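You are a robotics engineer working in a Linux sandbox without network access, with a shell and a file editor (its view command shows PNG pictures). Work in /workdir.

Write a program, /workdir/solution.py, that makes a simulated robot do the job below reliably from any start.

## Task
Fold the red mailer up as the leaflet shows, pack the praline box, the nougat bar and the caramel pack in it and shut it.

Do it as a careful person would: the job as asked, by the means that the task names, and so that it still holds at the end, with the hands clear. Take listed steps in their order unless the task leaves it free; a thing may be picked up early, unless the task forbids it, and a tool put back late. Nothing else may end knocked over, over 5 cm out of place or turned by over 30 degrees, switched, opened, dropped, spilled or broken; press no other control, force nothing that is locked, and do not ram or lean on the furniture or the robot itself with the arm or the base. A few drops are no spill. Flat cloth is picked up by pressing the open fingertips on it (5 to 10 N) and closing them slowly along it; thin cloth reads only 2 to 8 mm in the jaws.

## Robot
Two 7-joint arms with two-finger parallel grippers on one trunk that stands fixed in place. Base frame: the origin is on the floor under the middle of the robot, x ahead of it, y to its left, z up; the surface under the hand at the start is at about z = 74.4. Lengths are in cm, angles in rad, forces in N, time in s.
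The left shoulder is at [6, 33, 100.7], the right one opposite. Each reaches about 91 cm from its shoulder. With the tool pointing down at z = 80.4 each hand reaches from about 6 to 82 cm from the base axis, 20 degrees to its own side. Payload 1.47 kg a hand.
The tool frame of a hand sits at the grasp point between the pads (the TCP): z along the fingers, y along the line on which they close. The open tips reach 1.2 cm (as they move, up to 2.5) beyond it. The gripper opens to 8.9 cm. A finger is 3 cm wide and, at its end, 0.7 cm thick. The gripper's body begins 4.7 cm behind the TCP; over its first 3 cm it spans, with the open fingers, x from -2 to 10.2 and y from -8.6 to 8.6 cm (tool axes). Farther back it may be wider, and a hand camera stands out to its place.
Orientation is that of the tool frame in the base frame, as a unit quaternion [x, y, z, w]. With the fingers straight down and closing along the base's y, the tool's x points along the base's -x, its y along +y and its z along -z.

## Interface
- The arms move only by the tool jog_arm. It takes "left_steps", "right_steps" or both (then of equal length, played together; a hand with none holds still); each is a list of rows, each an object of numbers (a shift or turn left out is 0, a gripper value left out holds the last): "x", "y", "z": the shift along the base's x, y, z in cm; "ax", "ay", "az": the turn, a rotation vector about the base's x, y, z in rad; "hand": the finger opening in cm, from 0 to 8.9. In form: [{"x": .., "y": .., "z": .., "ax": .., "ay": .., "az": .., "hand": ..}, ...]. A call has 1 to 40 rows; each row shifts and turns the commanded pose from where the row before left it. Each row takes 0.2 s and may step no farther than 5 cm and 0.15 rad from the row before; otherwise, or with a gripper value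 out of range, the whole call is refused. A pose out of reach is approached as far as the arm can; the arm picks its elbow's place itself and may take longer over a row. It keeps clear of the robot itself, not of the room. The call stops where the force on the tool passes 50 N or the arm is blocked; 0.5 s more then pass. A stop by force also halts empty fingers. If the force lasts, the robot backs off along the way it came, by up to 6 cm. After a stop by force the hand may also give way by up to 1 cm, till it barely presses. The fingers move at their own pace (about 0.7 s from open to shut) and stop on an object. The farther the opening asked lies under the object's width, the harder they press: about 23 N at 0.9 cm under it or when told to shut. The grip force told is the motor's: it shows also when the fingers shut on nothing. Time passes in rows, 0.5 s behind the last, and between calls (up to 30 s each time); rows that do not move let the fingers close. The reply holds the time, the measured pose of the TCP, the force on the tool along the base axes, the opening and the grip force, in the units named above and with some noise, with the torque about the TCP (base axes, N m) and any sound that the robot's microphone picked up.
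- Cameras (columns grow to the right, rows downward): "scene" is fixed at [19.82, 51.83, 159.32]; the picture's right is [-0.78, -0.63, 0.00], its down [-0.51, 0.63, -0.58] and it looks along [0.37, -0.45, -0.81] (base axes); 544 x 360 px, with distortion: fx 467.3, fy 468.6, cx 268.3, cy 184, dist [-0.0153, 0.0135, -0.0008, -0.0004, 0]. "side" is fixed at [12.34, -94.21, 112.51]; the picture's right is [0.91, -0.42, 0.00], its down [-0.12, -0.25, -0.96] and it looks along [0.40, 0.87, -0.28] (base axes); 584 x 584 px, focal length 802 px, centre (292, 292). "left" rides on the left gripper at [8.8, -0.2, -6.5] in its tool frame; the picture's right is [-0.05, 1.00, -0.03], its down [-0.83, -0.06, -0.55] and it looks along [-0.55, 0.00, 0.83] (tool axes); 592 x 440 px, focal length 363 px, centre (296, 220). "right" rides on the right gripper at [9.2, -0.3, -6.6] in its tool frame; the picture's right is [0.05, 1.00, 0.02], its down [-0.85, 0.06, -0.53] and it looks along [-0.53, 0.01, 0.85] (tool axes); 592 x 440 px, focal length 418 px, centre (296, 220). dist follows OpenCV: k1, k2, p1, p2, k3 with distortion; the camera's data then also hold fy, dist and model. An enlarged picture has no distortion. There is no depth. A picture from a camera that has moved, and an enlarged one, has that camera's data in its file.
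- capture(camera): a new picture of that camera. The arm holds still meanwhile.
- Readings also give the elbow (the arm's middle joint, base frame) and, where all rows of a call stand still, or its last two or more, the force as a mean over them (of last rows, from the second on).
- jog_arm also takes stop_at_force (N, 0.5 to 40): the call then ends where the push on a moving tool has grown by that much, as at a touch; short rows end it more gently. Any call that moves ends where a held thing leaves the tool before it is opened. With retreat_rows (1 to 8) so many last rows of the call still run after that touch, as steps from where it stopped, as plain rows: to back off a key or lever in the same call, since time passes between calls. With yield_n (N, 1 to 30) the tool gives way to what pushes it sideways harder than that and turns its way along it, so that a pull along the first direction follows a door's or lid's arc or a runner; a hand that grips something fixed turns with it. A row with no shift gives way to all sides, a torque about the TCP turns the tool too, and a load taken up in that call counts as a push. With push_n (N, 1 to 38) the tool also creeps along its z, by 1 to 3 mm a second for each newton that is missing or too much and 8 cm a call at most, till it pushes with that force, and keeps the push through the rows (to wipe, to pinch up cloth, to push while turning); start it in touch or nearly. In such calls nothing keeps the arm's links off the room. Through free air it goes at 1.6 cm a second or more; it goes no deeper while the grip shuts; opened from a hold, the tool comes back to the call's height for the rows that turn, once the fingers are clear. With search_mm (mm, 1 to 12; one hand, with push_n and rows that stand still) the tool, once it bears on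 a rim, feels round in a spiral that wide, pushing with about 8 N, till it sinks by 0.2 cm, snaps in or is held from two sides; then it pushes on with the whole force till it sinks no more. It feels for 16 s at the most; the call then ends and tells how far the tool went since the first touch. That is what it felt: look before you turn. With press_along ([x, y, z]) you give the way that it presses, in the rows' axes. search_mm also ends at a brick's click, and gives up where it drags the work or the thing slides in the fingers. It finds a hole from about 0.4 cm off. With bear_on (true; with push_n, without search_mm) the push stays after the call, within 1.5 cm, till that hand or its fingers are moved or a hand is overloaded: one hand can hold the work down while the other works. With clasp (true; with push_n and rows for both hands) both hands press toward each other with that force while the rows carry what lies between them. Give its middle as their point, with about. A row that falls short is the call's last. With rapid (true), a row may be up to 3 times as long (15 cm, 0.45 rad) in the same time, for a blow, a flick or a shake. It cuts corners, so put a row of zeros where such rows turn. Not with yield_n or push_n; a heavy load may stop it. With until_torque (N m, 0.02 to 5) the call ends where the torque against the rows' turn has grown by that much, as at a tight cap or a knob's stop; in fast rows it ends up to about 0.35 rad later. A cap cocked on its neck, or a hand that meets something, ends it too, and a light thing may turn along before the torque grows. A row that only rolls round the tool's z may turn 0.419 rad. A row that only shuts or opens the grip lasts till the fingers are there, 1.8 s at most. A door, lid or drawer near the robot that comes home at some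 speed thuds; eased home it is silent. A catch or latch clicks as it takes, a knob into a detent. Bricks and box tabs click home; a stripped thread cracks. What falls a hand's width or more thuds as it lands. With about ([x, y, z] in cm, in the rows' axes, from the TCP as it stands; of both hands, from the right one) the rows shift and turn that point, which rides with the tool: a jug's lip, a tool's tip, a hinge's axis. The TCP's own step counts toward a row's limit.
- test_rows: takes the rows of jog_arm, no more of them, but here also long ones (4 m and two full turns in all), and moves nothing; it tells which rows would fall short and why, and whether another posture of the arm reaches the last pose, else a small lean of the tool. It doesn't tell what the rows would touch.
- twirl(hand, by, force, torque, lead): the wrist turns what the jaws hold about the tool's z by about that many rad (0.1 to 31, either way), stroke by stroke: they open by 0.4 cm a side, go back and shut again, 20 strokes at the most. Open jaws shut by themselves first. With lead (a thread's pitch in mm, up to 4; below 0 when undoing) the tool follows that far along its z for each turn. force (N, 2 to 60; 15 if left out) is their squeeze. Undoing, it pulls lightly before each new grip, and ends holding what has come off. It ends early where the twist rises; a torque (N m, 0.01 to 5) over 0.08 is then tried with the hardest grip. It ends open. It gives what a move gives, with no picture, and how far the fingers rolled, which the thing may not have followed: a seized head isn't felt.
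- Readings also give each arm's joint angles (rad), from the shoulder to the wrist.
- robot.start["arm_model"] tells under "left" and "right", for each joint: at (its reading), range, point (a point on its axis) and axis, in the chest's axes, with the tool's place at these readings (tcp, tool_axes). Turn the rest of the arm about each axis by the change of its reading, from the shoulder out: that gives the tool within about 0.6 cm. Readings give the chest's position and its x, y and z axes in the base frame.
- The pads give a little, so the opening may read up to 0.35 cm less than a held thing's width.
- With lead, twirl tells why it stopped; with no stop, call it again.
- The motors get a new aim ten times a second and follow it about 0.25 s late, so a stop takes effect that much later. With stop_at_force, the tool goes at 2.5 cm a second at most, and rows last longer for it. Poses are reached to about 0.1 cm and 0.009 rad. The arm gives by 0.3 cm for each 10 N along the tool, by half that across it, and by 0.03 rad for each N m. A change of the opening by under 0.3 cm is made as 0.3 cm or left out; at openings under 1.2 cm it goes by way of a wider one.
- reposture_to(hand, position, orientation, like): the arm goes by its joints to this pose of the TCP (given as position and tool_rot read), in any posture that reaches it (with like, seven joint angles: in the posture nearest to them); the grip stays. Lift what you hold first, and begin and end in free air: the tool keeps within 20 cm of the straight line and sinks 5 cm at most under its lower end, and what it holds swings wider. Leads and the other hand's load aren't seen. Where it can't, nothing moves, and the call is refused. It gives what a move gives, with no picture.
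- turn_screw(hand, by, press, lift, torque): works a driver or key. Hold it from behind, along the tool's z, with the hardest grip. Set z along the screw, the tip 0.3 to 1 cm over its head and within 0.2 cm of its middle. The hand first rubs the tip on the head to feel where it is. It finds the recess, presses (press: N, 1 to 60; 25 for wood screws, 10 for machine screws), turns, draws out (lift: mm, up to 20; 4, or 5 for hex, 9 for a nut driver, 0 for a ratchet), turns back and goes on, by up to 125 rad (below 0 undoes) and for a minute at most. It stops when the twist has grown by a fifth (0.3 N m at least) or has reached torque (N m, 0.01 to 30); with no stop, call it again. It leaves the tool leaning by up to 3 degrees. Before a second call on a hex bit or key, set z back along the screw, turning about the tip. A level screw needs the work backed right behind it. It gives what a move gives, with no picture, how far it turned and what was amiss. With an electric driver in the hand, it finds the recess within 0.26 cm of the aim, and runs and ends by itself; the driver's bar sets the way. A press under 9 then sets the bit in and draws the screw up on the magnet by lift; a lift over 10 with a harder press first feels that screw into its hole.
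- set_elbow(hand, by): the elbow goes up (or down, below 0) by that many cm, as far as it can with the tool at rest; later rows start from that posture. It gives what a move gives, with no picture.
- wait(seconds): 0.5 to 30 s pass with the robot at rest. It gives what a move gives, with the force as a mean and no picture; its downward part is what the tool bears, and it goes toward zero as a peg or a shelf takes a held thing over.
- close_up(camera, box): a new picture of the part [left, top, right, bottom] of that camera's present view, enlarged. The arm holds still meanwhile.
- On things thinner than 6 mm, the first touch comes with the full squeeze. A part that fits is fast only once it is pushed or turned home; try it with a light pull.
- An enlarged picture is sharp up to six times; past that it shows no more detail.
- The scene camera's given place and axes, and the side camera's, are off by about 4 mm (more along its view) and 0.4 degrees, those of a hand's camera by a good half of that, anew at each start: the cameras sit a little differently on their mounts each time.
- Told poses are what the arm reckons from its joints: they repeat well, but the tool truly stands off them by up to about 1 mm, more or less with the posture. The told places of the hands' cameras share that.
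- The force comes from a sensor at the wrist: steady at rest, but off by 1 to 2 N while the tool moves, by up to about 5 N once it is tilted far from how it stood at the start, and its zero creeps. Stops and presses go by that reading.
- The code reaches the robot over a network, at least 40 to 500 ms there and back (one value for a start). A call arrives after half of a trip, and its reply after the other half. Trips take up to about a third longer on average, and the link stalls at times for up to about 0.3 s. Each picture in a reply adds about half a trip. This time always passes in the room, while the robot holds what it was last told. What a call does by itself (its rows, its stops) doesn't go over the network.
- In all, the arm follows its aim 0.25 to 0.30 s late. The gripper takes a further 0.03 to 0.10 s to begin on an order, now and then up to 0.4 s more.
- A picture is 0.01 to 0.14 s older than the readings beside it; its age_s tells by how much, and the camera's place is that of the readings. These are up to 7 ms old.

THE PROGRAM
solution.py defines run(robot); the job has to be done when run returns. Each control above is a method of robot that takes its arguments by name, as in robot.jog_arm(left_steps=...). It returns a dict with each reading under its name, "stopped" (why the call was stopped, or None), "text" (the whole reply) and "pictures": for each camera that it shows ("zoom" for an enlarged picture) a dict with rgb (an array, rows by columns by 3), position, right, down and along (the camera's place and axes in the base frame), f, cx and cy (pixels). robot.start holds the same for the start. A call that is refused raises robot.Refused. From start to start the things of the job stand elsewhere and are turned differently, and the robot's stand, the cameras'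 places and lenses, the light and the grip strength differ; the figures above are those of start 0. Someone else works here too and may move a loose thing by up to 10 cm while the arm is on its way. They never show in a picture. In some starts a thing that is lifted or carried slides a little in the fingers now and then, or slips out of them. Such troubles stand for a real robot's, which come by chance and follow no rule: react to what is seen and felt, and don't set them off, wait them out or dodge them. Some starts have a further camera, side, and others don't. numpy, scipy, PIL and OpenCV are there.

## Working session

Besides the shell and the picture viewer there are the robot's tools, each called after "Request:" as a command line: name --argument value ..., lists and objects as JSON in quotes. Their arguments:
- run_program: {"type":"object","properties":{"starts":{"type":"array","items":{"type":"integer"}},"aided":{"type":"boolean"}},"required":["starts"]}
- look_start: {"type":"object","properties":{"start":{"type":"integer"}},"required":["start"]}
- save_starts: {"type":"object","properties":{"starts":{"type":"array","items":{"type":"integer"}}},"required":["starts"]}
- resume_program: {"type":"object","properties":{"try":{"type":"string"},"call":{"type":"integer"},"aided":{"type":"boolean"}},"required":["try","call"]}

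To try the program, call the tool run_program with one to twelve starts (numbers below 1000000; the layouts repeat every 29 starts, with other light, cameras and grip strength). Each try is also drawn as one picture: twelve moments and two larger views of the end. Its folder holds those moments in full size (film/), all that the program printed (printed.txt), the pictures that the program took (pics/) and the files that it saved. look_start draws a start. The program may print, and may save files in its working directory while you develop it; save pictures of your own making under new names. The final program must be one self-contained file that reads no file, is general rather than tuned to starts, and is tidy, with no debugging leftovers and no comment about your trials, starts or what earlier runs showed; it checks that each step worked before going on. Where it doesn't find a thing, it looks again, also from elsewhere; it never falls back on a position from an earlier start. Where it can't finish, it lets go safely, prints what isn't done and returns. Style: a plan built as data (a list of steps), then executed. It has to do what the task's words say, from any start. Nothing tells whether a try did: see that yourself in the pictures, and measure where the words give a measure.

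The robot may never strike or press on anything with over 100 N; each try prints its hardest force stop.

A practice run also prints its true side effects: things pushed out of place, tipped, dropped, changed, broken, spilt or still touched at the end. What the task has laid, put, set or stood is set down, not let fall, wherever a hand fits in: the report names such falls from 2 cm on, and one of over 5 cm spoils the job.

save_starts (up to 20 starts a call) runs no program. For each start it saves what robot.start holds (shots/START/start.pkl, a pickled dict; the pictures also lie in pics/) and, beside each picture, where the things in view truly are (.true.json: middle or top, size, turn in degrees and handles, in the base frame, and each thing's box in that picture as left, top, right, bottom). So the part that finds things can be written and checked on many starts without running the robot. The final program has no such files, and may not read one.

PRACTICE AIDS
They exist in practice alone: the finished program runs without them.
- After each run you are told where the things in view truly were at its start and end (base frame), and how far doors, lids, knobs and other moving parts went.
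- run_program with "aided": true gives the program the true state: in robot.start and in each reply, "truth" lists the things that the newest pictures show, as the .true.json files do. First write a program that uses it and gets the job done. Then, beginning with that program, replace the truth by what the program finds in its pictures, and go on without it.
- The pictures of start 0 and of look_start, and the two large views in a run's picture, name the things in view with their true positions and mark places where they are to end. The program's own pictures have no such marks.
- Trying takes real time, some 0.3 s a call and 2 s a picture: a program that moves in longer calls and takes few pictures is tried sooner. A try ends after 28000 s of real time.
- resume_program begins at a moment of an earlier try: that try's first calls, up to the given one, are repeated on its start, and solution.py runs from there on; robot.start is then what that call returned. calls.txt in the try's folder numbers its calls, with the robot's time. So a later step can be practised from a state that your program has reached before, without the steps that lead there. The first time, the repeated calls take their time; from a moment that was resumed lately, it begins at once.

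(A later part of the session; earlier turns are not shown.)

```bash
cd /workdir && for s in 38 43 41 39; do echo "#### $s"; awk '/== raise the left side wall/{p=1} p' runs/071_start$s/log.txt | grep -v -E "  (bite|level|top|taken) " | cut -c1-220 | head -42; done
```

```text
#### 38
== raise the left side wall 169 448
  look left 1.00  [-0.   0.2  0.2] 1/0 BW=61 FW=66 LBE=75 RBE=74
  88 l F[ 2.   2.1 -3.4] w0.32 [-0.1  0.2  0.2] 1/0 BW=61 FW=66 LIW=5 RBE=74
  55 l F[ 0.7  0.1 -0.2] w0.32 [-0.1  0.2  0.2] 1/0 BW=61 FW=66 LIW=18 LOW=60 LWT=5 RBE=74
   ! 190 jog_arm ['row 2 (right hand): LEFT'] ['r'] [0.8, 0.3, -0.3] [0.8, -0.2, -0.2] [([43.7, 25.0], -73.0)]
== roll the left inner wall in 193 512
  drawn 6.15 r F[ 0.3 -0.5  4.9] w7.77 [-0.1  0.2  0.2] -0/0 BW=77 FW=83 LIW=18 LWT=6 RBE=80
  drawn 5.84 r F[0.8 0.1 6.1] w6.19 [-0.1  0.2  0.2] -0/0 BW=82 LIW=18 LWT=6 RBE=82
  drawn 5.71 r F[0.5 0.4 6.4] w4.56 [0.  0.3 0.2] -0/0 BW=82 LIW=18 LWT=6 RBE=83
  drawn 5.37 r F[0.  0.  6.7] w3.49 [0.  0.3 0.2] -0/0 LIW=18 LWT=6 RBE=84
  rolled l F[ 2.2 -3.9  3.2] w1.64 [-0.   0.1  0.2] -0/0 LIW=130 LWT=38 RFE=95
  press 0 5.01 l F[0.9 1.1 6.6] w1.15 [-0.   0.1  0.2] -0/0 LIW=123 LWT=54
  press 0 3.99 l F[ 0.7 -0.3  4.1] w1.07 [-0.   0.1  0.2] -0/0 LIW=121 LWT=57
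  press 5 3.64 l F[-2.   1.8 11.2] w1.28 [-0.   0.1  0.2] -0/0 LIW=120 LWT=60
   ! 212 jog_arm ['heard: click, click'] ['l'] [-12.2, 2.5, 38.5] [0.6, 0.1, 5.7] [([43.9, 24.8], -73.0)]
  press 5 3.18 l F[-10.9   6.   38.5] w1.24 [0.1 0.  0.2] -0/0 RFE=95
   ! 213 jog_arm ['row 3 (left hand): LEFT'] ['l'] [-5.2, 1.8, 11.4] [0.3, 0.2, 6.0] [([43.9, 24.8], -73.0)]
   ! 214 jog_arm ['stops so far: 1, the hardest at 61 N', 'row 3 (left hand): the force on the tool passed its limit at 61 N (the readings are from after the stop)'] ['l'] [-2.6, 2.0, 7.6] [0.0, -0.5, 2.6] [([44.4, 24.5]
  joints [1.71, -0.159, -1.831, 2.712, -0.88, 0.272, -2.149] [0.874, 0.696, -0.007, 1.48, 0.037, 0.939, 2.244] [1.73 8.6  3.2 ] [ 0.13 -9.27  7.86]
  TROUBLE stopped in row 3 (left hand): the force on the tool passed its limit at 61 N (the readings are from after the stop); the commanded pose is now the measured one l F[-1.9  2.7  7.6] w1.07 r F[-0.1 -0.5  2.6] w3.4
   ! 217 jog_arm ['stops so far: 1, the hardest at 61 N'] ['r'] [-0.7, 1.1, 6.4] [0.8, 1.0, 3.5] [([44.4, 24.5], -75.0)]
   ! 218 jog_arm ['stops so far: 1, the hardest at 61 N'] ['r'] [0.2, 0.5, 5.3] [0.2, -1.2, 0.8] [([44.5, 24.5], -75.0)]
   ! 219 jog_arm ['stops so far: 1, the hardest at 61 N'] ['r'] [-0.7, 0.8, 6.3] [0.3, 0.3, -0.1] [([44.4, 24.5], -75.0)]
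   ! 220 reposture_to ['stops so far: 1, the hardest at 61 N'] [] [-1.1, 1.0, 7.4] [0.6, 0.3, -0.1] [([44.4, 24.5], -75.0)]
   ! 221 jog_arm ['stops so far: 1, the hardest at 61 N'] ['r'] [-0.6, 1.0, 6.5] [0.7, -0.1, -0.4] [([44.4, 24.5], -75.0)]
   ! 222 jog_arm ['stops so far: 1, the hardest at 61 N'] ['l'] [0.0, 0.2, 1.2] [0.8, 0.1, -0.2] [([44.4, 24.5], -75.0)]
   ! 223 jog_arm ['stops so far: 1, the hardest at 61 N'] ['l'] [-0.2, 0.6, -0.1] [0.8, -0.2, -0.6] [([44.4, 24.5], -75.0)]
   ! 224 jog_arm ['stops so far: 1, the hardest at 61 N'] ['l'] [0.8, 0.8, 0.5] [0.5, -0.1, -0.5] [([44.4, 24.5], -75.0)]
   ! 225 reposture_to ['stops so far: 1, the hardest at 61 N'] [] [0.7, 0.2, 0.1] [0.3, -0.1, -0.3] [([44.4, 24.5], -75.0)]
   ! 226 jog_arm ['stops so far: 1, the hardest at 61 N'] ['l'] [0.7, 0.1, 0.0] [0.3, 0.1, -0.1] [([44.4, 24.5], -75.0)]
== roll the left inner wall in 226 600
   ! 227 reposture_to ['stops so far: 1, the hardest at 61 N'] [] [0.4, 0.2, 0.2] [0.3, -0.2, -0.6] [([44.4, 24.5], -75.0)]
   ! 228 jog_arm ['stops so far: 1, the hardest at 61 N'] ['r'] [0.6, -0.1, 0.2] [0.1, -0.1, -0.2] [([44.7, 24.4], -73.0)]
   ! 229 jog_arm ['stops so far: 1, the hardest at 61 N'] ['r'] [0.5, 0.2, 0.2] [0.6, -0.3, 0.0] [([44.8, 24.4], -73.0)]
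   ! 230 jog_arm ['stops so far: 1, the hardest at 61 N'] ['r'] [0.5, 0.1, 0.2] [0.7, -0.2, 0.4] [([45.6, 24.2], -68.0)]
   ! 231 jog_arm ['stops so far: 1, the hardest at 61 N'] ['r'] [0.7, 0.1, 0.1] [-0.6, -0.1, 4.8] [([45.7, 24.2], -68.0)]
   ! 232 jog_arm ['stops so far: 1, the hardest at 61 N'] ['r'] [0.5, 0.0, 0.2] [-1.9, -0.6, 5.6] [([46.7, 24.6], -69.0)]
  drawn 6.50 r F[-2.  -0.   5.6] w7.69 [ 2.7 -1.   0.2] 4/0 
   ! 233 jog_arm ['stops so far: 1, the hardest at 61 N'] ['r'] [0.7, 0.1, 0.2] [0.1, 0.2, 4.9] [([47.5, 25.0], -64.0)]
  drawn 6.07 r F[0.2 0.2 4.9] w6.19 [ 3.6 -0.8  0.2] 9/0 
   ! 234 jog_arm ['stops so far: 1, the hardest at 61 N'] ['r'] [0.7, 0.2, 0.1] [1.5, 1.6, 6.2] [([47.4, 25.0], -65.0)]
  drawn 6.22 r F[1.9 1.1 6.2] w4.72 [ 3.5 -0.8  0.2] 8/0 RFE=98
#### 43
== raise the left side wall 210 521
  look left 1.00  [-0.  -0.   0.1] 0/0 BW=61 FW=67 LBE=74 RBE=74
  88 l F[ 1.3  1.7 -6.2] w0.32 [0.  0.1 0.1] 0/0 BW=61 FW=67 LIW=6 RBE=74
  55 l F[-0.7 -2.8 -5.1] w0.32 [0.  0.1 0.1] 0/0 BW=61 FW=67 LIW=20 LOW=60 LWT=5 RBE=74
   ! 231 jog_arm ['row 3 (right hand): LEFT'] ['r'] [-0.1, 0.2, -0.2] [0.5, -0.7, 0.3] [([37.1, 12.9], -113.0)]
== roll the left inner wall in 234 584
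  drawn 6.48 r F[ 0.3 -0.2  5.6] w7.60 [-0.  -0.   0.1] 0/0 BW=76 FW=81 LIW=20 LWT=5 RBE=78
  drawn 6.04 r F[0.4 0.2 5.3] w5.95 [-0.  -0.   0.1] 0/0 BW=83 LIW=20 LWT=5 RBE=81
  drawn 5.78 r F[0.5 0.4 4.9] w4.56 [-0.  -0.   0.1] 0/0 BW=85 LIW=20 LWT=5 RBE=82
  drawn 5.59 r F[ 0.2 -0.8  6.8] w3.52 [-0.  -0.   0.1] 0/0 LIW=20 LWT=5 RBE=84
  rolled l F[ 0.1 -3.5  4.2] w1.44 [ 0.  -0.1  0.1] 0/0 LIW=128 LWT=43 RBE=85
  press 0 4.85 l F[1.2 0.3 4. ] w1.12 [-0.  -0.   0.1] 0/0 LIW=122 LWT=55 RBE=85
  press 0 3.66 l F[-0.7  0.9  5.9] w1.09 [-0.  -0.   0.1] 0/0 LIW=121 LWT=57 RBE=84
   ! 252 jog_arm ['left hand out of reach, approached as far as the arm can: row 1 (row 1: joint 7 at its end (1 is at the shoulder); short by 0.0 cm and 0.087 rad)'] ['l'] [0.8, 0.6, 3.7] [-0.4, -0.5, 6.9] [([37.0, 12.8
  press 5 3.65 l F[0.5 0.9 3.7] w1.09 [-0.  -0.   0.1] 0/0 LIW=120 LWT=58 RBE=84
  press 5 3.44 l F[-8.3  2.9 25.9] w1.12 [ 0.1 -0.1  0.1] 0/0 LIW=109 LWT=69 RBE=84
  press 6 3.42 l F[-9.1  7.1 33.2] w1.12 [ 0.1 -0.1  0.1] 0/0 LIW=109 LWT=70 RBE=84
   ! 255 jog_arm ['row 3 (left hand): LEFT'] ['l'] [-1.3, 0.9, 3.2] [0.4, -0.4, 5.4] [([37.0, 12.6], -113.0)]
   ! 256 jog_arm ['heard: click, click', 'stops so far: 1, the hardest at 52 N', 'row 3 (left hand): the force on the tool passed its limit at 52 N (the readings are from after the stop)'] ['l'] [-3.1, 1.7, 7.7] [0.4, -0
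  joints [0.867, 0.045, -0.517, 2.761, 0.016, 0.117, 3.054] [-0.942, -0.623, 1.819, 2.234, 0.836, 0.878, 2.442] [1.46 8.95 3.21] [ 0.06 -9.19  8.14]
  TROUBLE stopped in row 3 (left hand): the force on the tool passed its limit at 52 N (the readings are from after the stop); the commanded pose is now the measured one l F[-3.5  0.3  7.7] w1.04 r F[ 0.6 -0.3  2.8] w3.4
   ! 259 jog_arm ['stops so far: 1, the hardest at 52 N'] ['r'] [-2.0, 1.9, 7.5] [0.7, 0.4, 4.2] [([37.4, 12.7], -114.0)]
   ! 260 jog_arm ['stops so far: 1, the hardest at 52 N'] ['r'] [-1.9, 1.7, 7.5] [0.5, 0.0, 0.3] [([37.4, 12.7], -114.0)]
   ! 261 jog_arm ['stops so far: 1, the hardest at 52 N'] ['r'] [-1.7, 1.3, 7.6] [0.5, -0.1, 0.3] [([37.4, 12.7], -114.0)]
   ! 262 reposture_to ['stops so far: 1, the hardest at 52 N'] [] [-1.4, 1.7, 7.2] [0.3, -0.3, 0.4] [([37.4, 12.7], -114.0)]
   ! 263 jog_arm ['stops so far: 1, the hardest at 52 N'] ['r'] [-1.4, 1.5, 7.5] [0.3, -0.2, 0.3] [([37.4, 12.7], -114.0)]
   ! 264 jog_arm ['stops so far: 1, the hardest at 52 N'] ['l'] [-0.2, 0.4, 0.3] [0.4, -0.4, 0.3] [([37.4, 12.6], -114.0)]
   ! 265 jog_arm ['stops so far: 1, the hardest at 52 N'] ['l'] [0.1, 0.3, -0.1] [0.6, -0.3, 0.2] [([37.4, 12.7], -114.0)]
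   ! 266 jog_arm ['stops so far: 1, the hardest at 52 N'] ['l'] [0.5, 0.4, -0.2] [0.3, -0.2, 0.2] [([37.4, 12.7], -114.0)]
   ! 267 reposture_to ['stops so far: 1, the hardest at 52 N'] [] [0.2, 0.3, 0.1] [0.3, -0.3, 0.5] [([37.4, 12.7], -114.0)]
   ! 268 jog_arm ['stops so far: 1, the hardest at 52 N'] ['l'] [0.2, 0.4, -0.1] [0.2, -0.3, 0.4] [([37.4, 12.7], -114.0)]
== roll the left inner wall in 268 666
   ! 269 reposture_to ['stops so far: 1, the hardest at 52 N'] [] [0.0, 0.4, 0.0] [0.2, -0.3, 0.2] [([37.4, 12.7], -114.0)]
   ! 270 jog_arm ['stops so far: 1, the hardest at 52 N'] ['r'] [0.2, 0.4, -0.1] [0.5, -0.6, 0.7] [([37.4, 12.7], -113.0)]
   ! 271 jog_arm ['stops so far: 1, the hardest at 52 N'] ['r'] [0.2, 0.4, -0.1] [0.2, 0.0, 0.4] [([37.5, 12.7], -113.0)]
   ! 272 jog_arm ['stops so far: 1, the hardest at 52 N'] ['r'] [0.1, 0.3, 0.0] [0.1, -0.6, 1.8] [([38.2, 12.4], -112.0)]
   ! 273 jog_arm ['stops so far: 1, the hardest at 52 N'] ['r'] [0.2, 0.4, 0.0] [-1.5, -1.1, 5.4] [([38.2, 12.5], -112.0)]
   ! 274 jog_arm ['stops so far: 1, the hardest at 52 N'] ['r'] [0.1, 0.3, -0.1] [0.0, 0.4, 5.3] [([38.7, 12.3], -112.0)]
  drawn 6.85 r F[-0.2  0.4  5.3] w7.52 [1.8 0.2 0.1] 1/0 RBE=84
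   ! 275 jog_arm ['stops so far: 1, the hardest at 52 N'] ['r'] [0.0, 0.4, 0.2] [-0.3, 1.4, 7.0] [([39.4, 12.0], -112.0)]
  drawn 6.79 r F[-0.8  1.2  7. ] w6.05 [2.5 0.2 0.1] 1/0 RBE=84
   ! 276 jog_arm ['stops so far: 1, the hardest at 52 N'] ['r'] [0.0, 0.3, 0.0] [-0.8, -0.4, 7.6] [([39.9, 11.8], -112.0)]
#### 41
== raise the left side wall 195 494
  look left 1.00  [-0.  -0.2  0.1] -0/0 BW=55 FW=67 LBE=74 RBE=74
  88 l F[-4.   2.3  2.7] w0.32 [0.1 0.  0.1] -0/0 BW=55 FW=67 LIW=10 LWT=-3 RBE=74
  55 l F[-1.5  0.9  0.9] w0.27 [0.1 0.  0.1] -0/0 BW=55 FW=67 LIW=25 LOW=59 RBE=74
   ! 216 jog_arm ['row 3 (right hand): LEFT'] ['r'] [0.5, 0.4, -0.3] [0.1, 0.6, -0.5] [([35.3, 11.6], -91.0)]
== roll the left inner wall in 219 555
  drawn 6.63 r F[-0.   0.8  5.1] w7.52 [ 0.1 -0.1  0.1] -0/0 BW=69 FW=79 LIW=25 RBE=77
  drawn 5.65 r F[-0.1 -0.5  6.6] w6.19 [ 0.1 -0.1  0.1] -0/0 BW=81 LIW=25 RBE=80
  drawn 5.63 r F[-0.1  0.6  5.5] w4.64 [0.3 0.1 0.1] -0/0 BW=82 LIW=25 RBE=81
  drawn 5.71 r F[-0.7  0.5  5.8] w3.40 [0.5 0.1 0.1] -0/0 BW=76 LIW=25 RBE=81
  rolled l F[-2.  -5.3 18.3] w3.13 [0.6 0.7 0.1] -1/0 BW=75 LIW=117 LWT=30 RBE=76 RFE=84
  press 0 6.34 l F[ 0.6 -5.  12.8] w2.92 [0.6 0.7 0.1] -1/0 BW=76 LIW=115 LWT=34 RBE=76 RFE=83
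  press 0 6.26 l F[ 2.1 -2.8 11.3] w2.73 [0.6 0.7 0.1] -1/0 LIW=116 LWT=37 RBE=76 RFE=83
  press 5 6.14 l F[ 0.7  4.1 13.1] w2.65 [0.6 0.7 0.1] -1/0 BW=78 LIW=116 LWT=41 RBE=76 RFE=83
  press 5 6.03 l F[-3.3  8.9 27.1] w2.48 [0.6 0.7 0.1] -1/0 BW=78 LIW=115 LWT=44 RBE=76 RFE=83
  press 6 5.84 l F[-3.3 14.9 32.4] w2.29 [0.6 0.7 0.1] -1/0 LIW=116 LWT=48 RBE=76 RFE=83
  press 8 4.89 l F[ 0.1 12.6 27.3] w2.21 [0.6 0.4 0.1] -1/0 BW=80 LIW=116 LWT=54 RBE=75 RFE=83
  press 3 3.57 l F[-2.3 13.4 40.8] w1.47 [0.6 0.2 0.1] -0/0 BW=80 LIW=122 LWT=53 RBE=75 RFE=85
  press 6 3.44 l F[-1.7 12.  37.5] w1.28 [0.6 0.1 0.1] -0/0 BW=81 LIW=121 LWT=58 RBE=75
  hardest 3.45 l F[0.3 1.5 6. ] w1.24 [0.5 0.1 0.1] -0/0 BW=82 LIW=117 LWT=63 RBE=74 RFE=85
  home 3.40 l F[ 3.6  6.6 24.8] w1.28 [0.5 0.1 0.1] -0/0 BW=82 LIW=110 LWT=67 RBE=74
  look left 0.71  [0.3 0.5 0.1] 2/0 LIW=71 LOW=52 LWT=36 RBE=74 RFE=80
  joints [-0.035, -0.703, 0.01, 2.386, 0.002, 1.457, 1.525] [0.703, -0.436, 0.0, 2.203, 0.0, 1.374, 2.29] [-2.02 22.01 30.95] [ -2.01 -22.02  31.04]
  TROUBLE the side wall springs open again l F[0.1 0.2 0.3] w8.57 r F[0.3 0.6 0. ] w8.63 [0.3 0.5 0.1] 2/0 LIW=71 LOW=52 LWT=36 RBE=74 RFE=80
== roll the left inner wall in 256 642
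  drawn 6.65 r F[-0.3  0.9  5.2] w7.60 [0.3 0.5 0.1] 2/0 BW=79 RBE=79 RFE=82
  drawn 6.43 r F[-0.9  0.9  6.4] w5.80 [0.5 0.5 0.1] 2/0 BW=80 RBE=81 RFE=80
  drawn 6.48 r F[0.2 1.7 5.2] w4.51 [0.8 0.5 0.2] 2/0 BW=75 RBE=82 RFE=80
  drawn 6.56 r F[-0.3  0.3  6.9] w3.44 [1.  0.5 0.1] 2/0 BW=74 RBE=82 RFE=80
  rolled l F[ 1.4  0.1 11.9] w3.09 [1.  0.6 0.1] 3/0 BW=77 LIW=78 LOW=47 LWT=39 RBE=82 RFE=79
  press 0 6.12 l F[ 0.4  2.1 12.9] w3.09 [1.  0.6 0.1] 3/0 BW=78 LIW=79 LOW=47 LWT=39 RBE=82 RFE=79
  press 0 6.09 l F[ 0.3  2.4 13. ] w3.09 [1.  0.6 0.1] 3/0 BW=78 LIW=79 LOW=46 LWT=39 RBE=82 RFE=79
  press 5 6.09 l F[ 0.5 -0.4 11.7] w3.00 [1.  0.6 0.1] 3/0 BW=78 LBE=99 LIW=79 LOW=49 LWT=39 RBE=82 RFE=79
  press 5 6.01 l F[-5.3 -0.7 28.6] w3.00 [1.  0.6 0.1] 3/0 BW=79 LBE=104 LIW=79 LOW=51 LWT=39 RBE=82 RFE=79
  press 6 5.95 l F[-6.2 -0.3 33.8] w3.00 [1.  0.6 0.1] 3/0 BW=79 LBE=107 LIW=79 LOW=52 LWT=39 RBE=82 RFE=79
  press 8 5.86 l F[-7.4  1.1 38.6] w3.15 [1.  0.6 0.1] 3/0 BW=80 LBE=109 LIW=81 LOW=53 LWT=37 RBE=82 RFE=79
   ! 277 jog_arm ['row 3 (left hand): LEFT'] ['l'] [-2.7, 1.8, 3.8] [0.0, 0.2, 6.1] [([36.2, 12.2], -88.0)]
   ! 278 jog_arm ['row 3 (left hand): LEFT'] ['l'] [-2.1, 4.0, 5.9] [0.1, 0.2, 5.9] [([36.2, 12.2], -88.0)]
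  press 3 6.10 l F[-7.   6.8 24.3] w3.00 [1.  0.5 0.1] 3/0 BW=80 LBE=103 LIW=57 LOW=50 LWT=60 RBE=82 RFE=79
   ! 280 jog_arm ['row 5 (left hand): LEFT'] ['l'] [-2.6, 3.4, 5.2] [-0.1, 0.2, 6.2] [([36.2, 12.1], -89.0)]
  press 6 6.04 l F[-7.2  5.2 20.7] w3.00 [1.  0.5 0.1] 2/0 BW=80 LBE=106 LIW=68 LOW=53 LWT=50 RBE=82 RFE=80
   ! 283 jog_arm ['row 19 (left hand): LEFT'] ['l'] [-2.9, 3.2, 6.1] [0.2, 0.5, 5.6] [([36.3, 12.1], -89.0)]
#### 39
== raise the left side wall 198 458
  look left 1.00  [-0.1  0.1  0.2] -0/0 BW=57 FW=67 LBE=74 RBE=74
  88 l F[-2.2  1.6 -2.6] w0.29 [0.  0.1 0.2] -0/0 BW=57 FW=67 LIW=6 RBE=74
  55 l F[ 2.1 -3.2 -4.5] w0.31 [0.  0.1 0.2] -0/0 BW=57 FW=67 LIW=21 LOW=61 RBE=74
   ! 219 jog_arm ['row 3 (right hand): LEFT'] ['r'] [0.4, -0.4, 0.2] [0.5, -0.2, -0.3] [([38.6, 22.1], -88.0)]
== roll the left inner wall in 222 516
  drawn 6.05 r F[0.6 0.1 4.6] w7.80 [-0.1  0.1  0.2] -0/0 BW=76 LIW=21 LWT=3 RBE=79
  drawn 5.78 r F[ 0.2 -0.7  6.4] w6.29 [-0.1  0.1  0.2] -0/0 BW=82 LIW=21 LWT=3 RBE=82
  drawn 5.74 r F[-0.2  0.3  6.6] w4.73 [0.2 0.2 0.2] -0/0 BW=82 LIW=21 LWT=3 RBE=83
  drawn 5.81 r F[-0.5 -0.8  6.8] w3.53 [0.3 0.2 0.2] -0/0 BW=81 LIW=21 LWT=3 RBE=82
  tight left 0.23  [0.3 0.2 0.2] -0/0 BW=81 RBE=82
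   ! 236 jog_arm ["left hand out of reach, approached as far as the arm can: row 29 (row 29: the arm would meet the robot's body; short by 0.4 cm and 0.0 rad)"] ['l'] [1.0, -0.4, 3.0] [-0.5, -0.3, 6.2] [([38.8, 22.1], -8
  joints [-1.082, -1.105, 1.389, 2.787, 1.415, 1.014, 2.393] [0.96, 0.478, -0.023, 1.869, 0.047, 0.766, 2.562] [1.04 7.17 8.72] [ 0.06 -9.15  8.21]
  TROUBLE a pose is out of reach l F[ 1.  -0.4  3. ] w4.87 r F[-0.5 -0.3  6.2] w3.53 [0.3 0.2 0.2] -0/0 BW=81 LWT=17 RBE=82
== roll the left inner wall in 248 580
  drawn 6.81 r F[ 1.  -1.2  6.7] w7.63 [0.3 0.2 0.2] -0/0 BW=83 L=-4
  drawn 6.73 r F[ 0.3 -1.7  6.8] w6.00 [0.3 0.2 0.2] -0/0 L=-7 RLW=-5
   ! 256 jog_arm ['row 3 (right hand): LEFT'] ['r'] [0.4, -0.3, 0.5] [0.8, -0.6, 1.1] [([38.8, 22.1], -88.0)]
  drawn 6.60 r F[-0.7 -1.5  5.4] w4.49 [0.3 0.2 0.2] -0/0 BW=80
  drawn 6.56 r F[-0.8  0.3  5.9] w3.43 [0.5 0.3 0.2] -0/0 BW=75
  tight left 0.23  [0.5 0.3 0.2] -0/0 BW=75
   ! 262 jog_arm ["left hand out of reach, approached as far as the arm can: row 29 (row 29: the arm would meet the robot's body; short by 0.4 cm and 0.0 rad)"] ['l'] [2.1, 2.2, 3.2] [-1.6, -0.5, 6.7] [([39.0, 22.2], -87
  joints [-1.079, -1.107, 1.393, 2.791, 1.419, 1.007, 2.393] [0.927, 0.457, 0.016, 1.878, 0.017, 0.761, 2.583] [1.04 7.28 8.7 ] [ 0.06 -9.03  9.02]
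  TROUBLE a pose is out of reach l F[2.2 2.1 3.2] w4.75 r F[-1.6 -0.4  6.7] w3.43 [0.5 0.3 0.2] 1/0 LIW=99 LWT=12
== roll the left inner wall in 274 626
  drawn 6.71 r F[0.7 0.2 5.3] w7.51 [0.4 0.  0.2] 1/0 BW=83 RBE=97
  drawn 6.50 r F[-1.4  0.3  6.2] w6.05 [0.6 0.1 0.2] 1/0 BW=82
  drawn 6.48 r F[-1.2  0.3  6.2] w4.56 [1.1 0.1 0.2] 1/0 BW=75
  drawn 6.53 r F[-0.3  1.   5.4] w3.43 [1.5 0.1 0.2] 1/0 BW=74
  tight left 0.23  [1.5 0.1 0.2] 1/0 BW=74
   ! 287 jog_arm ["left hand out of reach, approached as far as the arm can: row 29 (row 29: the arm would meet the robot's body; short by 0.4 cm and 0.0 rad)"] ['l'] [3.4, 1.7, 7.1] [-1.1, -1.1, 6.7] [([40.1, 22.0], -87
  joints [-1.079, -1.108, 1.389, 2.78, 1.403, 1.007, 2.407] [0.939, 0.463, 0.003, 1.868, 0.028, 0.78, 2.578] [1.24 7.22 8.91] [-0.06 -9.15  8.95]
  TROUBLE a pose is out of reach l F[3.5 1.6 7.1] w4.97 r F[-1.1 -1.1  6.7] w3.48 [1.5 0.1 0.2] 1/0 LBE=137 LIW=102 LOW=67 LWT=12
== roll the left inner wall in 299 671
  drawn 6.49 r F[-0.8  0.9  5.8] w7.61 [ 1.2 -0.3  0.2] 3/0 BW=84 RBE=98
  drawn 6.16 r F[-1.9  0.7  5.9] w6.17 [ 1.6 -0.3  0.2] 3/0 BW=83
   ! 307 jog_arm ['row 1 (right hand): LEFT'] ['r'] [0.3, -0.5, 0.4] [0.6, -0.5, 2.1] [([41.3, 21.5], -85.0)]
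  drawn 5.82 r F[ 0.4 -1.2  2.9] w4.68 [ 2.7 -0.5  0.2] 3/0 BW=74
  drawn 5.78 r F[ 0.6 -1.9  6.2] w3.60 [ 2.5 -0.4  0.2] 2/0 BW=74
  tight left 0.23  [ 2.5 -0.4  0.2] 2/0 BW=74
   ! 313 jog_arm ["left hand out of reach, approached as far as the arm can: row 29 (row 29: the arm would meet the robot's body; short by 0.4 cm and 0.0 rad)"] ['l'] [0.8, -0.4, 2.2] [0.7, -0.6, 6.2] [([41.1, 21.5], -86
  joints [-1.079, -1.103, 1.391, 2.786, 1.41, 1.011, 2.398] [0.913, 0.48, 0.037, 1.864, 0.002, 0.766, 2.595] [1.04 7.11 8.71] [-0.04 -8.89  8.25]
```

```bash
cd /workdir && for d in runs/070* runs/071*; do echo "#### $d"; awk '/== raise the back wall/{p=1} /== fold the right back/{p=0} p' $d/log.txt | grep -E "way|over|both|  one" | cut -c1-150;  awk '/== roll the left/{n++} n==1' $d/log.txt | grep -E "drawn|rolled" | head -5 | cut -c1-110; done
```

```text
#### runs/070_start31
  way 0.30 (1, 35, 70)  [-0.5 -0.2  0.2] -1/0 FW=79 RFE=16
  both r F[ 0.5 -0.1  0.2] w0.33 l F[-1.  -0.2  1.4] w0.33 [-0.1  0.1  0.2] -0/0 BW=68 LBE=65
  one r F[ 0.4 -0.5  1.1] w0.33 l F[-0.1 -0.  -0.2] w5.05 [-0.1 -0.   0.2] 1/0 LBE=34
  over r F[ 1.8 -0.2  3.5] w0.35 [-0.1  0.3  0.9] -0/4 BW=130 FW=78 RBE=-3 RFE=16
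  drawn 5.97 r F[-0.3  0.2  4.8] w7.72 [-0.1  0.1  0.2] 0/0 BW=77 FW=85 LIW=23 RBE=80
  drawn 5.70 r F[0.1 0.3 5.1] w6.20 [-0.1  0.1  0.2] 0/0 BW=83 LIW=23 RBE=82
  drawn 5.68 r F[-0.8 -0.4  5.7] w4.60 [0.  0.1 0.2] 0/0 BW=82 LIW=23 RBE=83
  drawn 5.32 r F[ 0.1 -0.2  6.5] w3.45 [0.  0.1 0.2] 0/0 LIW=23 RBE=84
  rolled l F[-0.3 -4.2  4.7] w1.55 [0.  0.1 0.2] 0/0 LIW=129 LWT=40 RBE=84
#### runs/071_start29
  way 0.30 (1, 25, 70)  [-0.5 -0.2  0.1] -1/0 FW=79 RFE=16
  both r F[-0.7 -0.5 -0.4] w0.32 l F[-0.1  0.5  1.6] w0.32 [-0.1  0.   0.1] -0/0 BW=68 LBE=65
  one r F[-0.5 -0.4  0.6] w0.32 l F[-0.1  0.   0.2] w5.00 [-0.1 -0.1  0.2] -0/0 LBE=35
  over r F[1.5 0.7 4.6] w0.36 [0.  0.1 0.8] -0/4 BW=130 FW=77 RBE=-4 RFE=16 ROW=3
  drawn 6.40 r F[-0.7  0.   5. ] w7.67 [0.  0.1 0.1] 0/0 BW=74 FW=82 LIW=24 RBE=78
  drawn 5.85 r F[-0.7 -0.3  5.5] w6.16 [0.  0.1 0.1] 0/0 BW=82 LIW=24 RBE=81
  drawn 5.70 r F[-0.3 -0.6  5.3] w4.64 [0.  0.1 0.1] 0/0 BW=84 LIW=24 RBE=82
  drawn 5.45 r F[-0.2 -0.6  5.7] w3.56 [0.  0.1 0.1] 0/0 LIW=24 RBE=83
  rolled l F[ 0.9 -3.3  3.7] w1.55 [0.  0.1 0.1] 0/0 LIW=130 LWT=39 RBE=84
#### runs/071_start30
  way 0.30 (-1, 25, 70)  [-0.3 -0.   0.2] -0/0 FW=79 RFE=15
  both l F[ 0.3 -0.2  2. ] w0.31 r F[ 0.3 -0.6  1. ] w0.27 [-0.2  0.1  0.3] -0/0 BW=69 RBE=64 RFE=15
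  one l F[ 0.2 -0.2  2.7] w0.31 r F[ 0.1 -0.4 -0.2] w5.03 [-0.2  0.2  0.3] -1/1 RBE=34 RFE=15
  over l F[ 2.  -3.8  5.2] w0.35 [-0.1 -0.1  0.9] -0/3 BW=130 FW=78 LBE=-3
  drawn 6.22 r F[-0.3  1.   5. ] w7.64 [-0.  -0.1  0.2] 0/0 BW=76 FW=84 LIW=24 RBE=79
  drawn 5.75 r F[ 0.1 -0.1  5.4] w6.16 [-0.  -0.1  0.2] 0/0 BW=83 LIW=24 RBE=82
  drawn 5.69 r F[-0.1 -0.   5.8] w4.60 [-0.  -0.1  0.2] 0/0 BW=83 LIW=24 RBE=84
  drawn 5.49 r F[0.  0.5 4.8] w3.51 [-0.  -0.1  0.2] 0/0 LIW=24 RBE=84
  rolled l F[ 1.4 -4.8  2.9] w1.60 [-0.1 -0.   0.2] 0/0 LIW=130 LWT=40 RBE=85
#### runs/071_start33
  way 0.30 (1, 15, 60)  [-0.5  0.   0.1] 0/0 FW=78 RFE=15
  both r F[-0.  -0.3 -0.5] w0.32 l F[-0.9 -0.6  0.5] w0.32 [-0.1 -0.   0.1] -0/0 BW=59 LBE=64
  one r F[ 0.3 -0.6  0.5] w0.32 l F[-0.6 -0.1 -0.8] w5.00 [-0.2 -0.1  0.1] 1/0 LBE=34
  over r F[2.2 1.2 4.6] w0.38 [-0.2  0.2  0.8] -0/3 BW=129 FW=78 RBE=-4 RFE=15 ROW=3
  drawn 6.39 r F[0.  0.3 3.7] w7.66 [-0.2  0.2  0.1] -0/0 BW=73 FW=80 LIW=20 LWT=6 RBE=79
  drawn 5.82 r F[ 0.5 -1.3  5.7] w6.16 [-0.2  0.2  0.1] -0/0 BW=82 LIW=20 LWT=6 RBE=82
  drawn 5.57 r F[ 0.2 -0.4  6.5] w4.65 [-0.2  0.2  0.1] -0/0 BW=85 LIW=20 LWT=6 RBE=84
  drawn 5.29 r F[ 0.2 -0.   5.4] w3.33 [-0.2  0.2  0.1] -0/0 LIW=20 LWT=6
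  rolled l F[-0.3 -2.5  2.9] w1.36 [-0.2  0.2  0.1] -0/0 LIW=126 LWT=46
#### runs/071_start36
  way 0.30 (1, 35, 80)  [-0.6 -0.1  0.2] 0/0 FW=79 RFE=15
  both r F[-0.2 -0.5 -0.4] w0.33 l F[ 0.2 -0.3  1.3] w0.33 [-0.3  0.2  0.2] -1/0 BW=78 LBE=65
  one r F[-0.2 -1.   0.5] w0.33 l F[0.3 0.1 0.3] w4.96 [-0.2  0.1  0.2] 0/0 LBE=35
  over r F[ 1.2 -0.6  3.9] w0.37 [-0.4  0.3  0.9] 0/4 BW=129 FW=78 RBE=-3 RFE=15
  drawn 6.73 r F[-0.6 -0.6  5.8] w7.51 [-0.1 -0.   0.1] -0/0 BW=72 FW=78 LIW=19 LWT=5 RBE=78
  drawn 6.26 r F[-0.2 -0.8  5.5] w5.99 [-0.1 -0.   0.1] -0/0 BW=81 LIW=19 LWT=5 RBE=80
  drawn 6.04 r F[-0.5 -0.2  5.5] w4.59 [-0.1 -0.   0.1] -0/0 BW=84 LIW=19 LWT=5 RBE=82
  drawn 5.85 r F[-0.7 -1.   6.1] w3.44 [-0.1 -0.   0.1] -0/0 L=-3 LIW=19 LWT=5 RBE=83
  rolled l F[ 0.  -2.1  3.7] w1.44 [-0.1 -0.   0.1] -0/0 LIW=127 LWT=45 RBE=84
#### runs/071_start38
  way 0.25 (1, 35, 70)  [-0.5 -0.3  0.2] -0/0 FW=79 RFE=15
  both r F[ 0.2 -0.4  0.5] w0.32 l F[-0.1 -0.1  0.5] w0.32 [-0.2 -0.1  0.2] 1/0 BW=69 LBE=64
  one r F[ 0.7 -0.5  0.8] w0.32 l F[ 0.2  0.  -1.1] w5.00 [-0.2 -0.1  0.2] 1/0 LBE=36
  over r F[ 1.8 -0.3  4.8] w0.40 [-0.3  0.3  0.8] 1/3 BW=129 FW=78 RBE=-3 RFE=15 ROW=3
  drawn 6.15 r F[ 0.3 -0.5  4.9] w7.77 [-0.1  0.2  0.2] -0/0 BW=77 FW=83 LIW=18 LWT=6 RBE=80
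  drawn 5.84 r F[0.8 0.1 6.1] w6.19 [-0.1  0.2  0.2] -0/0 BW=82 LIW=18 LWT=6 RBE=82
  drawn 5.71 r F[0.5 0.4 6.4] w4.56 [0.  0.3 0.2] -0/0 BW=82 LIW=18 LWT=6 RBE=83
  drawn 5.37 r F[0.  0.  6.7] w3.49 [0.  0.3 0.2] -0/0 LIW=18 LWT=6 RBE=84
  rolled l F[ 2.2 -3.9  3.2] w1.64 [-0.   0.1  0.2] -0/0 LIW=130 LWT=38 RFE=95
#### runs/071_start39
  way 0.30 (1, 25, 70)  [-0.4 -0.2  0.2] -0/0 FW=78 RFE=15
  both r F[-0.5 -0.5  0.5] w0.31 l F[ 0.3 -0.   0.9] w0.31 [-0.2  0.   0.2] -0/0 BW=69 LBE=65
  one r F[ 0.1 -0.5  0.7] w0.31 l F[ 0.5 -0.   0.7] w4.97 [-0.2 -0.1  0.2] -0/0 LBE=35
  over r F[1.7 0.7 4.3] w0.36 [-0.2  0.2  1. ] -0/4 BW=130 FW=78 RBE=-4 RFE=15 ROW=3
  drawn 6.05 r F[0.6 0.1 4.6] w7.80 [-0.1  0.1  0.2] -0/0 BW=76 LIW=21 LWT=3 RBE=79
  drawn 5.78 r F[ 0.2 -0.7  6.4] w6.29 [-0.1  0.1  0.2] -0/0 BW=82 LIW=21 LWT=3 RBE=82
  drawn 5.74 r F[-0.2  0.3  6.6] w4.73 [0.2 0.2 0.2] -0/0 BW=82 LIW=21 LWT=3 RBE=83
  drawn 5.81 r F[-0.5 -0.8  6.8] w3.53 [0.3 0.2 0.2] -0/0 BW=81 LIW=21 LWT=3 RBE=82
#### runs/071_start41
  way 0.30 (1, 25, 60)  [-0.5  0.1  0.1] -0/0 FW=78 RFE=16
  both r F[0.9 0.6 0. ] w0.32 l F[ 0.4 -0.5  1.8] w0.32 [-0.2  0.1  0.2] -0/0 BW=58 LBE=65
  one r F[0.7 0.4 1.1] w0.32 l F[1.2 0.3 0.3] w4.96 [-0.2 -0.   0.1] -0/0 LBE=35
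  over r F[0.7 0.9 3.9] w0.36 [-0.1  0.3  0.7] -0/3 BW=131 FW=77 RBE=-4 RFE=16 ROW=3
  drawn 6.63 r F[-0.   0.8  5.1] w7.52 [ 0.1 -0.1  0.1] -0/0 BW=69 FW=79 LIW=25 RBE=77
  drawn 5.65 r F[-0.1 -0.5  6.6] w6.19 [ 0.1 -0.1  0.1] -0/0 BW=81 LIW=25 RBE=80
  drawn 5.63 r F[-0.1  0.6  5.5] w4.64 [0.3 0.1 0.1] -0/0 BW=82 LIW=25 RBE=81
  drawn 5.71 r F[-0.7  0.5  5.8] w3.40 [0.5 0.1 0.1] -0/0 BW=76 LIW=25 RBE=81
  rolled l F[-2.  -5.3 18.3] w3.13 [0.6 0.7 0.1] -1/0 BW=75 LIW=117 LWT=30 RBE=76 RFE=84
#### runs/071_start43
  way 0.30 (-1, 25, 70)  [-0.5 -0.2  0.2] -0/0 FW=79 RFE=15
  both l F[-2.  -0.5  0.6] w0.35 r F[ 0.7 -1.   0.3] w0.29 [-0.4  0.1  0.2] -0/0 BW=67 RBE=64 RFE=15
  one l F[-1.2 -0.5  2.4] w0.32 r F[ 0.5 -0.3 -0.4] w4.99 [-0.3  0.3  0.2] -1/0 RBE=34 RFE=15
  over l F[ 2.  -1.4  7.2] w0.35 [-0.2 -0.   0.7] -0/3 BW=131 FW=78 LBE=-3
  drawn 6.48 r F[ 0.3 -0.2  5.6] w7.60 [-0.  -0.   0.1] 0/0 BW=76 FW=81 LIW=20 LWT=5 RBE=78
  drawn 6.04 r F[0.4 0.2 5.3] w5.95 [-0.  -0.   0.1] 0/0 BW=83 LIW=20 LWT=5 RBE=81
  drawn 5.78 r F[0.5 0.4 4.9] w4.56 [-0.  -0.   0.1] 0/0 BW=85 LIW=20 LWT=5 RBE=82
  drawn 5.59 r F[ 0.2 -0.8  6.8] w3.52 [-0.  -0.   0.1] 0/0 LIW=20 LWT=5 RBE=84
  rolled l F[ 0.1 -3.5  4.2] w1.44 [ 0.  -0.1  0.1] 0/0 LIW=128 LWT=43 RBE=85
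```

```bash
cd /workdir && for s in 41 39 38; do echo "#### $s"; awk '/== fold the right back ear/{p=1} /== roll the left/{p=0} p' runs/071_start$s/log.txt | grep -v -E "  (bite|level|top|taken) " | cut -c1-170 | head -42; done; ls runs/071_start41 runs/071_start41/film | head -40
```

```text
#### 41
== fold the right back ear in 131 304
  look right 1.00  [-0.   0.   0.1] 0/0 LBE=15 RFE=16
  look right 1.00  [-0.   0.   0.1] 0/0 BW=75 FW=77 LBE=15 RFE=16
  swept r F[-0.3  0.3  0. ] w0.00 [0.1 0.1 0.1] 0/0 BW=60 FW=77 LBE=15 RBE=153 RFE=16
  spring 0.51 r F[ 0.3  0.4 -0.1] w0.00 [0.1 0.1 0.1] 0/0 BW=60 FW=77 LBE=15 RFE=16
== fold the right front ear in 150 358
  look right 1.00  [0.  0.  0.1] -0/0 BW=60 FW=77 LBE=15 RFE=16
  swept r F[0.6 0.4 0.1] w0.00 [0.  0.  0.1] -0/0 BW=60 FW=67 LBE=15 RFE=157
  spring 0.62 r F[-0.5  0.2 -0.3] w0.00 [0.  0.  0.1] -0/0 BW=60 FW=67 LBE=15 RBE=74
== fold the left back ear in 162 398
   ! 163 jog_arm ['row 3 (left hand): LEFT'] ['l'] [1.1, -0.4, 0.1] [0.1, 0.2, -0.1] [([35.2, 11.5], -91.0)]
  look left 1.00  [ 0.  -0.1  0.1] 0/0 BW=60 FW=67 LBE=15 RBE=74
  look left 1.00  [ 0.  -0.1  0.1] 0/0 BW=60 FW=67 LBE=15 RBE=74
  swept l F[0.6 0.6 0.3] w0.00 [ 0.  -0.1  0.1] 0/0 BW=61 FW=67 LBE=154 RBE=74
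  spring 0.54 l F[ 0.3 -0.4 -0.2] w0.00 [ 0.  -0.1  0.1] 0/0 BW=61 FW=67 RBE=74
== fold the left front ear in 183 454
  look left 1.00  [ 0.  -0.2  0.1] 0/0 BW=61 FW=67 RBE=74
  tight left 0.16  [ 0.  -0.2  0.1] 0/0 BW=61 FW=67 RBE=74
  swept l F[ 1.6 -0.1  0.2] w0.00 [ 0.  -0.2  0.1] 0/0 BW=61 FW=67 LFE=157 RBE=74
  spring 0.67 l F[-0.4 -0.5 -0.2] w0.00 [ 0.  -0.2  0.1] 0/0 BW=55 FW=67 LBE=74 RBE=74
== raise the left side wall 195 494
  look left 1.00  [-0.  -0.2  0.1] -0/0 BW=55 FW=67 LBE=74 RBE=74
  88 l F[-4.   2.3  2.7] w0.32 [0.1 0.  0.1] -0/0 BW=55 FW=67 LIW=10 LWT=-3 RBE=74
  55 l F[-1.5  0.9  0.9] w0.27 [0.1 0.  0.1] -0/0 BW=55 FW=67 LIW=25 LOW=59 RBE=74
   ! 216 jog_arm ['row 3 (right hand): LEFT'] ['r'] [0.5, 0.4, -0.3] [0.1, 0.6, -0.5] [([35.3, 11.6], -91.0)]
#### 39
== fold the right back ear in 134 277
  look right 1.00  [-0.  -0.1  0.2] -1/0 LBE=16 RFE=15
  look right 1.00  [-0.  -0.1  0.2] -0/0 BW=74 FW=78 LBE=16 RFE=15
  swept r F[-0.  -0.4  0.2] w0.00 [0.1 0.  0.2] 1/0 BW=59 FW=78 LBE=16 RBE=153 RFE=15
  spring 0.64 r F[ 0.3  0.4 -0.4] w0.00 [0.1 0.  0.2] 1/0 BW=55 FW=78 LBE=16 RFE=15
== fold the right front ear in 153 327
  look right 1.00  [-0.  -0.1  0.2] -0/0 BW=55 FW=78 LBE=16 RFE=15
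  swept r F[ 0.9 -0.3  0. ] w0.00 [-0.  -0.1  0.2] -0/0 BW=59 FW=66 LBE=16 RFE=157
  spring 0.65 r F[-0.5  0.4 -0.1] w0.00 [-0.  -0.1  0.2] -0/0 BW=58 FW=66 LBE=16 RBE=74
== fold the left back ear in 165 366
   ! 166 jog_arm ['row 3 (left hand): LEFT'] ['l'] [0.2, -0.7, 0.1] [0.5, 0.0, -0.2] [([38.4, 21.9], -88.0)]
  look left 1.00  [0.  0.2 0.2] -0/0 BW=58 FW=66 LBE=16 RBE=74
  look left 1.00  [-0.   0.2  0.2] -0/0 BW=59 FW=66 LBE=16 RBE=74
  swept l F[-0.4  0.   0.9] w0.00 [-0.   0.2  0.2] -0/0 BW=60 FW=66 LBE=155 RBE=74
  spring 0.73 l F[ 0.6 -0.4 -0.1] w0.00 [-0.   0.2  0.2] -0/0 BW=55 FW=66 RBE=74
== fold the left front ear in 186 420
  look left 1.00  [-0.1  0.2  0.2] -0/0 BW=55 FW=66 RBE=74
  swept l F[0.9 0.2 0.4] w0.00 [-0.1  0.2  0.2] -0/0 BW=58 FW=67 LFE=157 RBE=74
  spring 0.88 l F[-0.7 -0.5  0.2] w0.00 [-0.1  0.2  0.2] -0/0 BW=57 FW=67 LBE=74 RBE=74
== raise the left side wall 198 458
  look left 1.00  [-0.1  0.1  0.2] -0/0 BW=57 FW=67 LBE=74 RBE=74
  88 l F[-2.2  1.6 -2.6] w0.29 [0.  0.1 0.2] -0/0 BW=57 FW=67 LIW=6 RBE=74
  55 l F[ 2.1 -3.2 -4.5] w0.31 [0.  0.1 0.2] -0/0 BW=57 FW=67 LIW=21 LOW=61 RBE=74
   ! 219 jog_arm ['row 3 (right hand): LEFT'] ['r'] [0.4, -0.4, 0.2] [0.5, -0.2, -0.3] [([38.6, 22.1], -88.0)]
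#### 38
== fold the right back ear in 105 253
  look right 1.00  [-0.1  0.1  0.2] 0/0 LBE=16 RFE=15
  look right 1.00  [0.  0.  0.2] 0/0 BW=74 FW=78 LBE=16 RFE=15
  swept r F[-0.4 -0.5  0.2] w0.00 [0.  0.  0.2] 1/0 BW=60 FW=78 LBE=16 RBE=153 RFE=15
  spring 0.88 r F[ 0.9  0.1 -0.2] w0.00 [0.  0.  0.2] 1/0 BW=60 FW=78 LBE=16 RFE=15
== fold the right front ear in 124 306
  look right 1.00  [-0.   0.   0.2] 1/0 BW=60 FW=78 LBE=16 RFE=15
  swept r F[ 1.  -0.1 -0.2] w0.00 [-0.   0.   0.2] -0/0 BW=60 FW=67 LBE=16 RFE=157
  spring 0.61 r F[-0.6  0.1  0. ] w0.00 [-0.   0.   0.2] -0/0 BW=59 FW=67 LBE=16 RBE=74
== fold the left back ear in 136 348
   ! 137 jog_arm ['row 3 (left hand): LEFT'] ['l'] [0.8, -0.2, -0.3] [0.4, 0.0, -0.7] [([43.6, 24.7], -72.0)]
  look left 1.00  [0.  0.2 0.2] 1/0 BW=59 FW=67 LBE=16 RBE=74
  look left 1.00  [-0.   0.1  0.2] -0/0 BW=60 FW=67 LBE=16 RBE=74
  swept l F[-0.1  0.2 -0.4] w0.00 [-0.   0.1  0.2] -0/0 BW=61 FW=67 LBE=156 RBE=74
  spring 0.71 l F[ 0.7 -0.1 -0.1] w0.00 [0.  0.2 0.2] -0/0 BW=61 FW=67 RBE=74
== fold the left front ear in 157 406
  look left 1.00  [-0.1  0.2  0.2] -0/0 BW=61 FW=67 RBE=74
  swept l F[1.7 0.2 0.2] w0.00 [-0.1  0.2  0.2] 1/0 BW=61 FW=66 LFE=157 RBE=74
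  spring 0.93 l F[-0.8 -0.5  0.1] w0.00 [0.  0.2 0.2] 1/0 BW=61 FW=66 LBE=75 RBE=74
== raise the left side wall 169 448
  look left 1.00  [-0.   0.2  0.2] 1/0 BW=61 FW=66 LBE=75 RBE=74
  88 l F[ 2.   2.1 -3.4] w0.32 [-0.1  0.2  0.2] 1/0 BW=61 FW=66 LIW=5 RBE=74
  55 l F[ 0.7  0.1 -0.2] w0.32 [-0.1  0.2  0.2] 1/0 BW=61 FW=66 LIW=18 LOW=60 LWT=5 RBE=74
   ! 190 jog_arm ['row 2 (right hand): LEFT'] ['r'] [0.8, 0.3, -0.3] [0.8, -0.2, -0.2] [([43.7, 25.0], -73.0)]
runs/071_start41:
calls.txt
film
film.png
log.txt
pics
pics.pkl
printed.txt
solution.py

runs/071_start41/film:
00_0s.png
01_36s.png
02_94s.png
03_136s.png
04_201s.png
05_281s.png
06_352s.png
07_503s.png
08_681s.png
09_823s.png
10_958s.png
11_1051s.png
```

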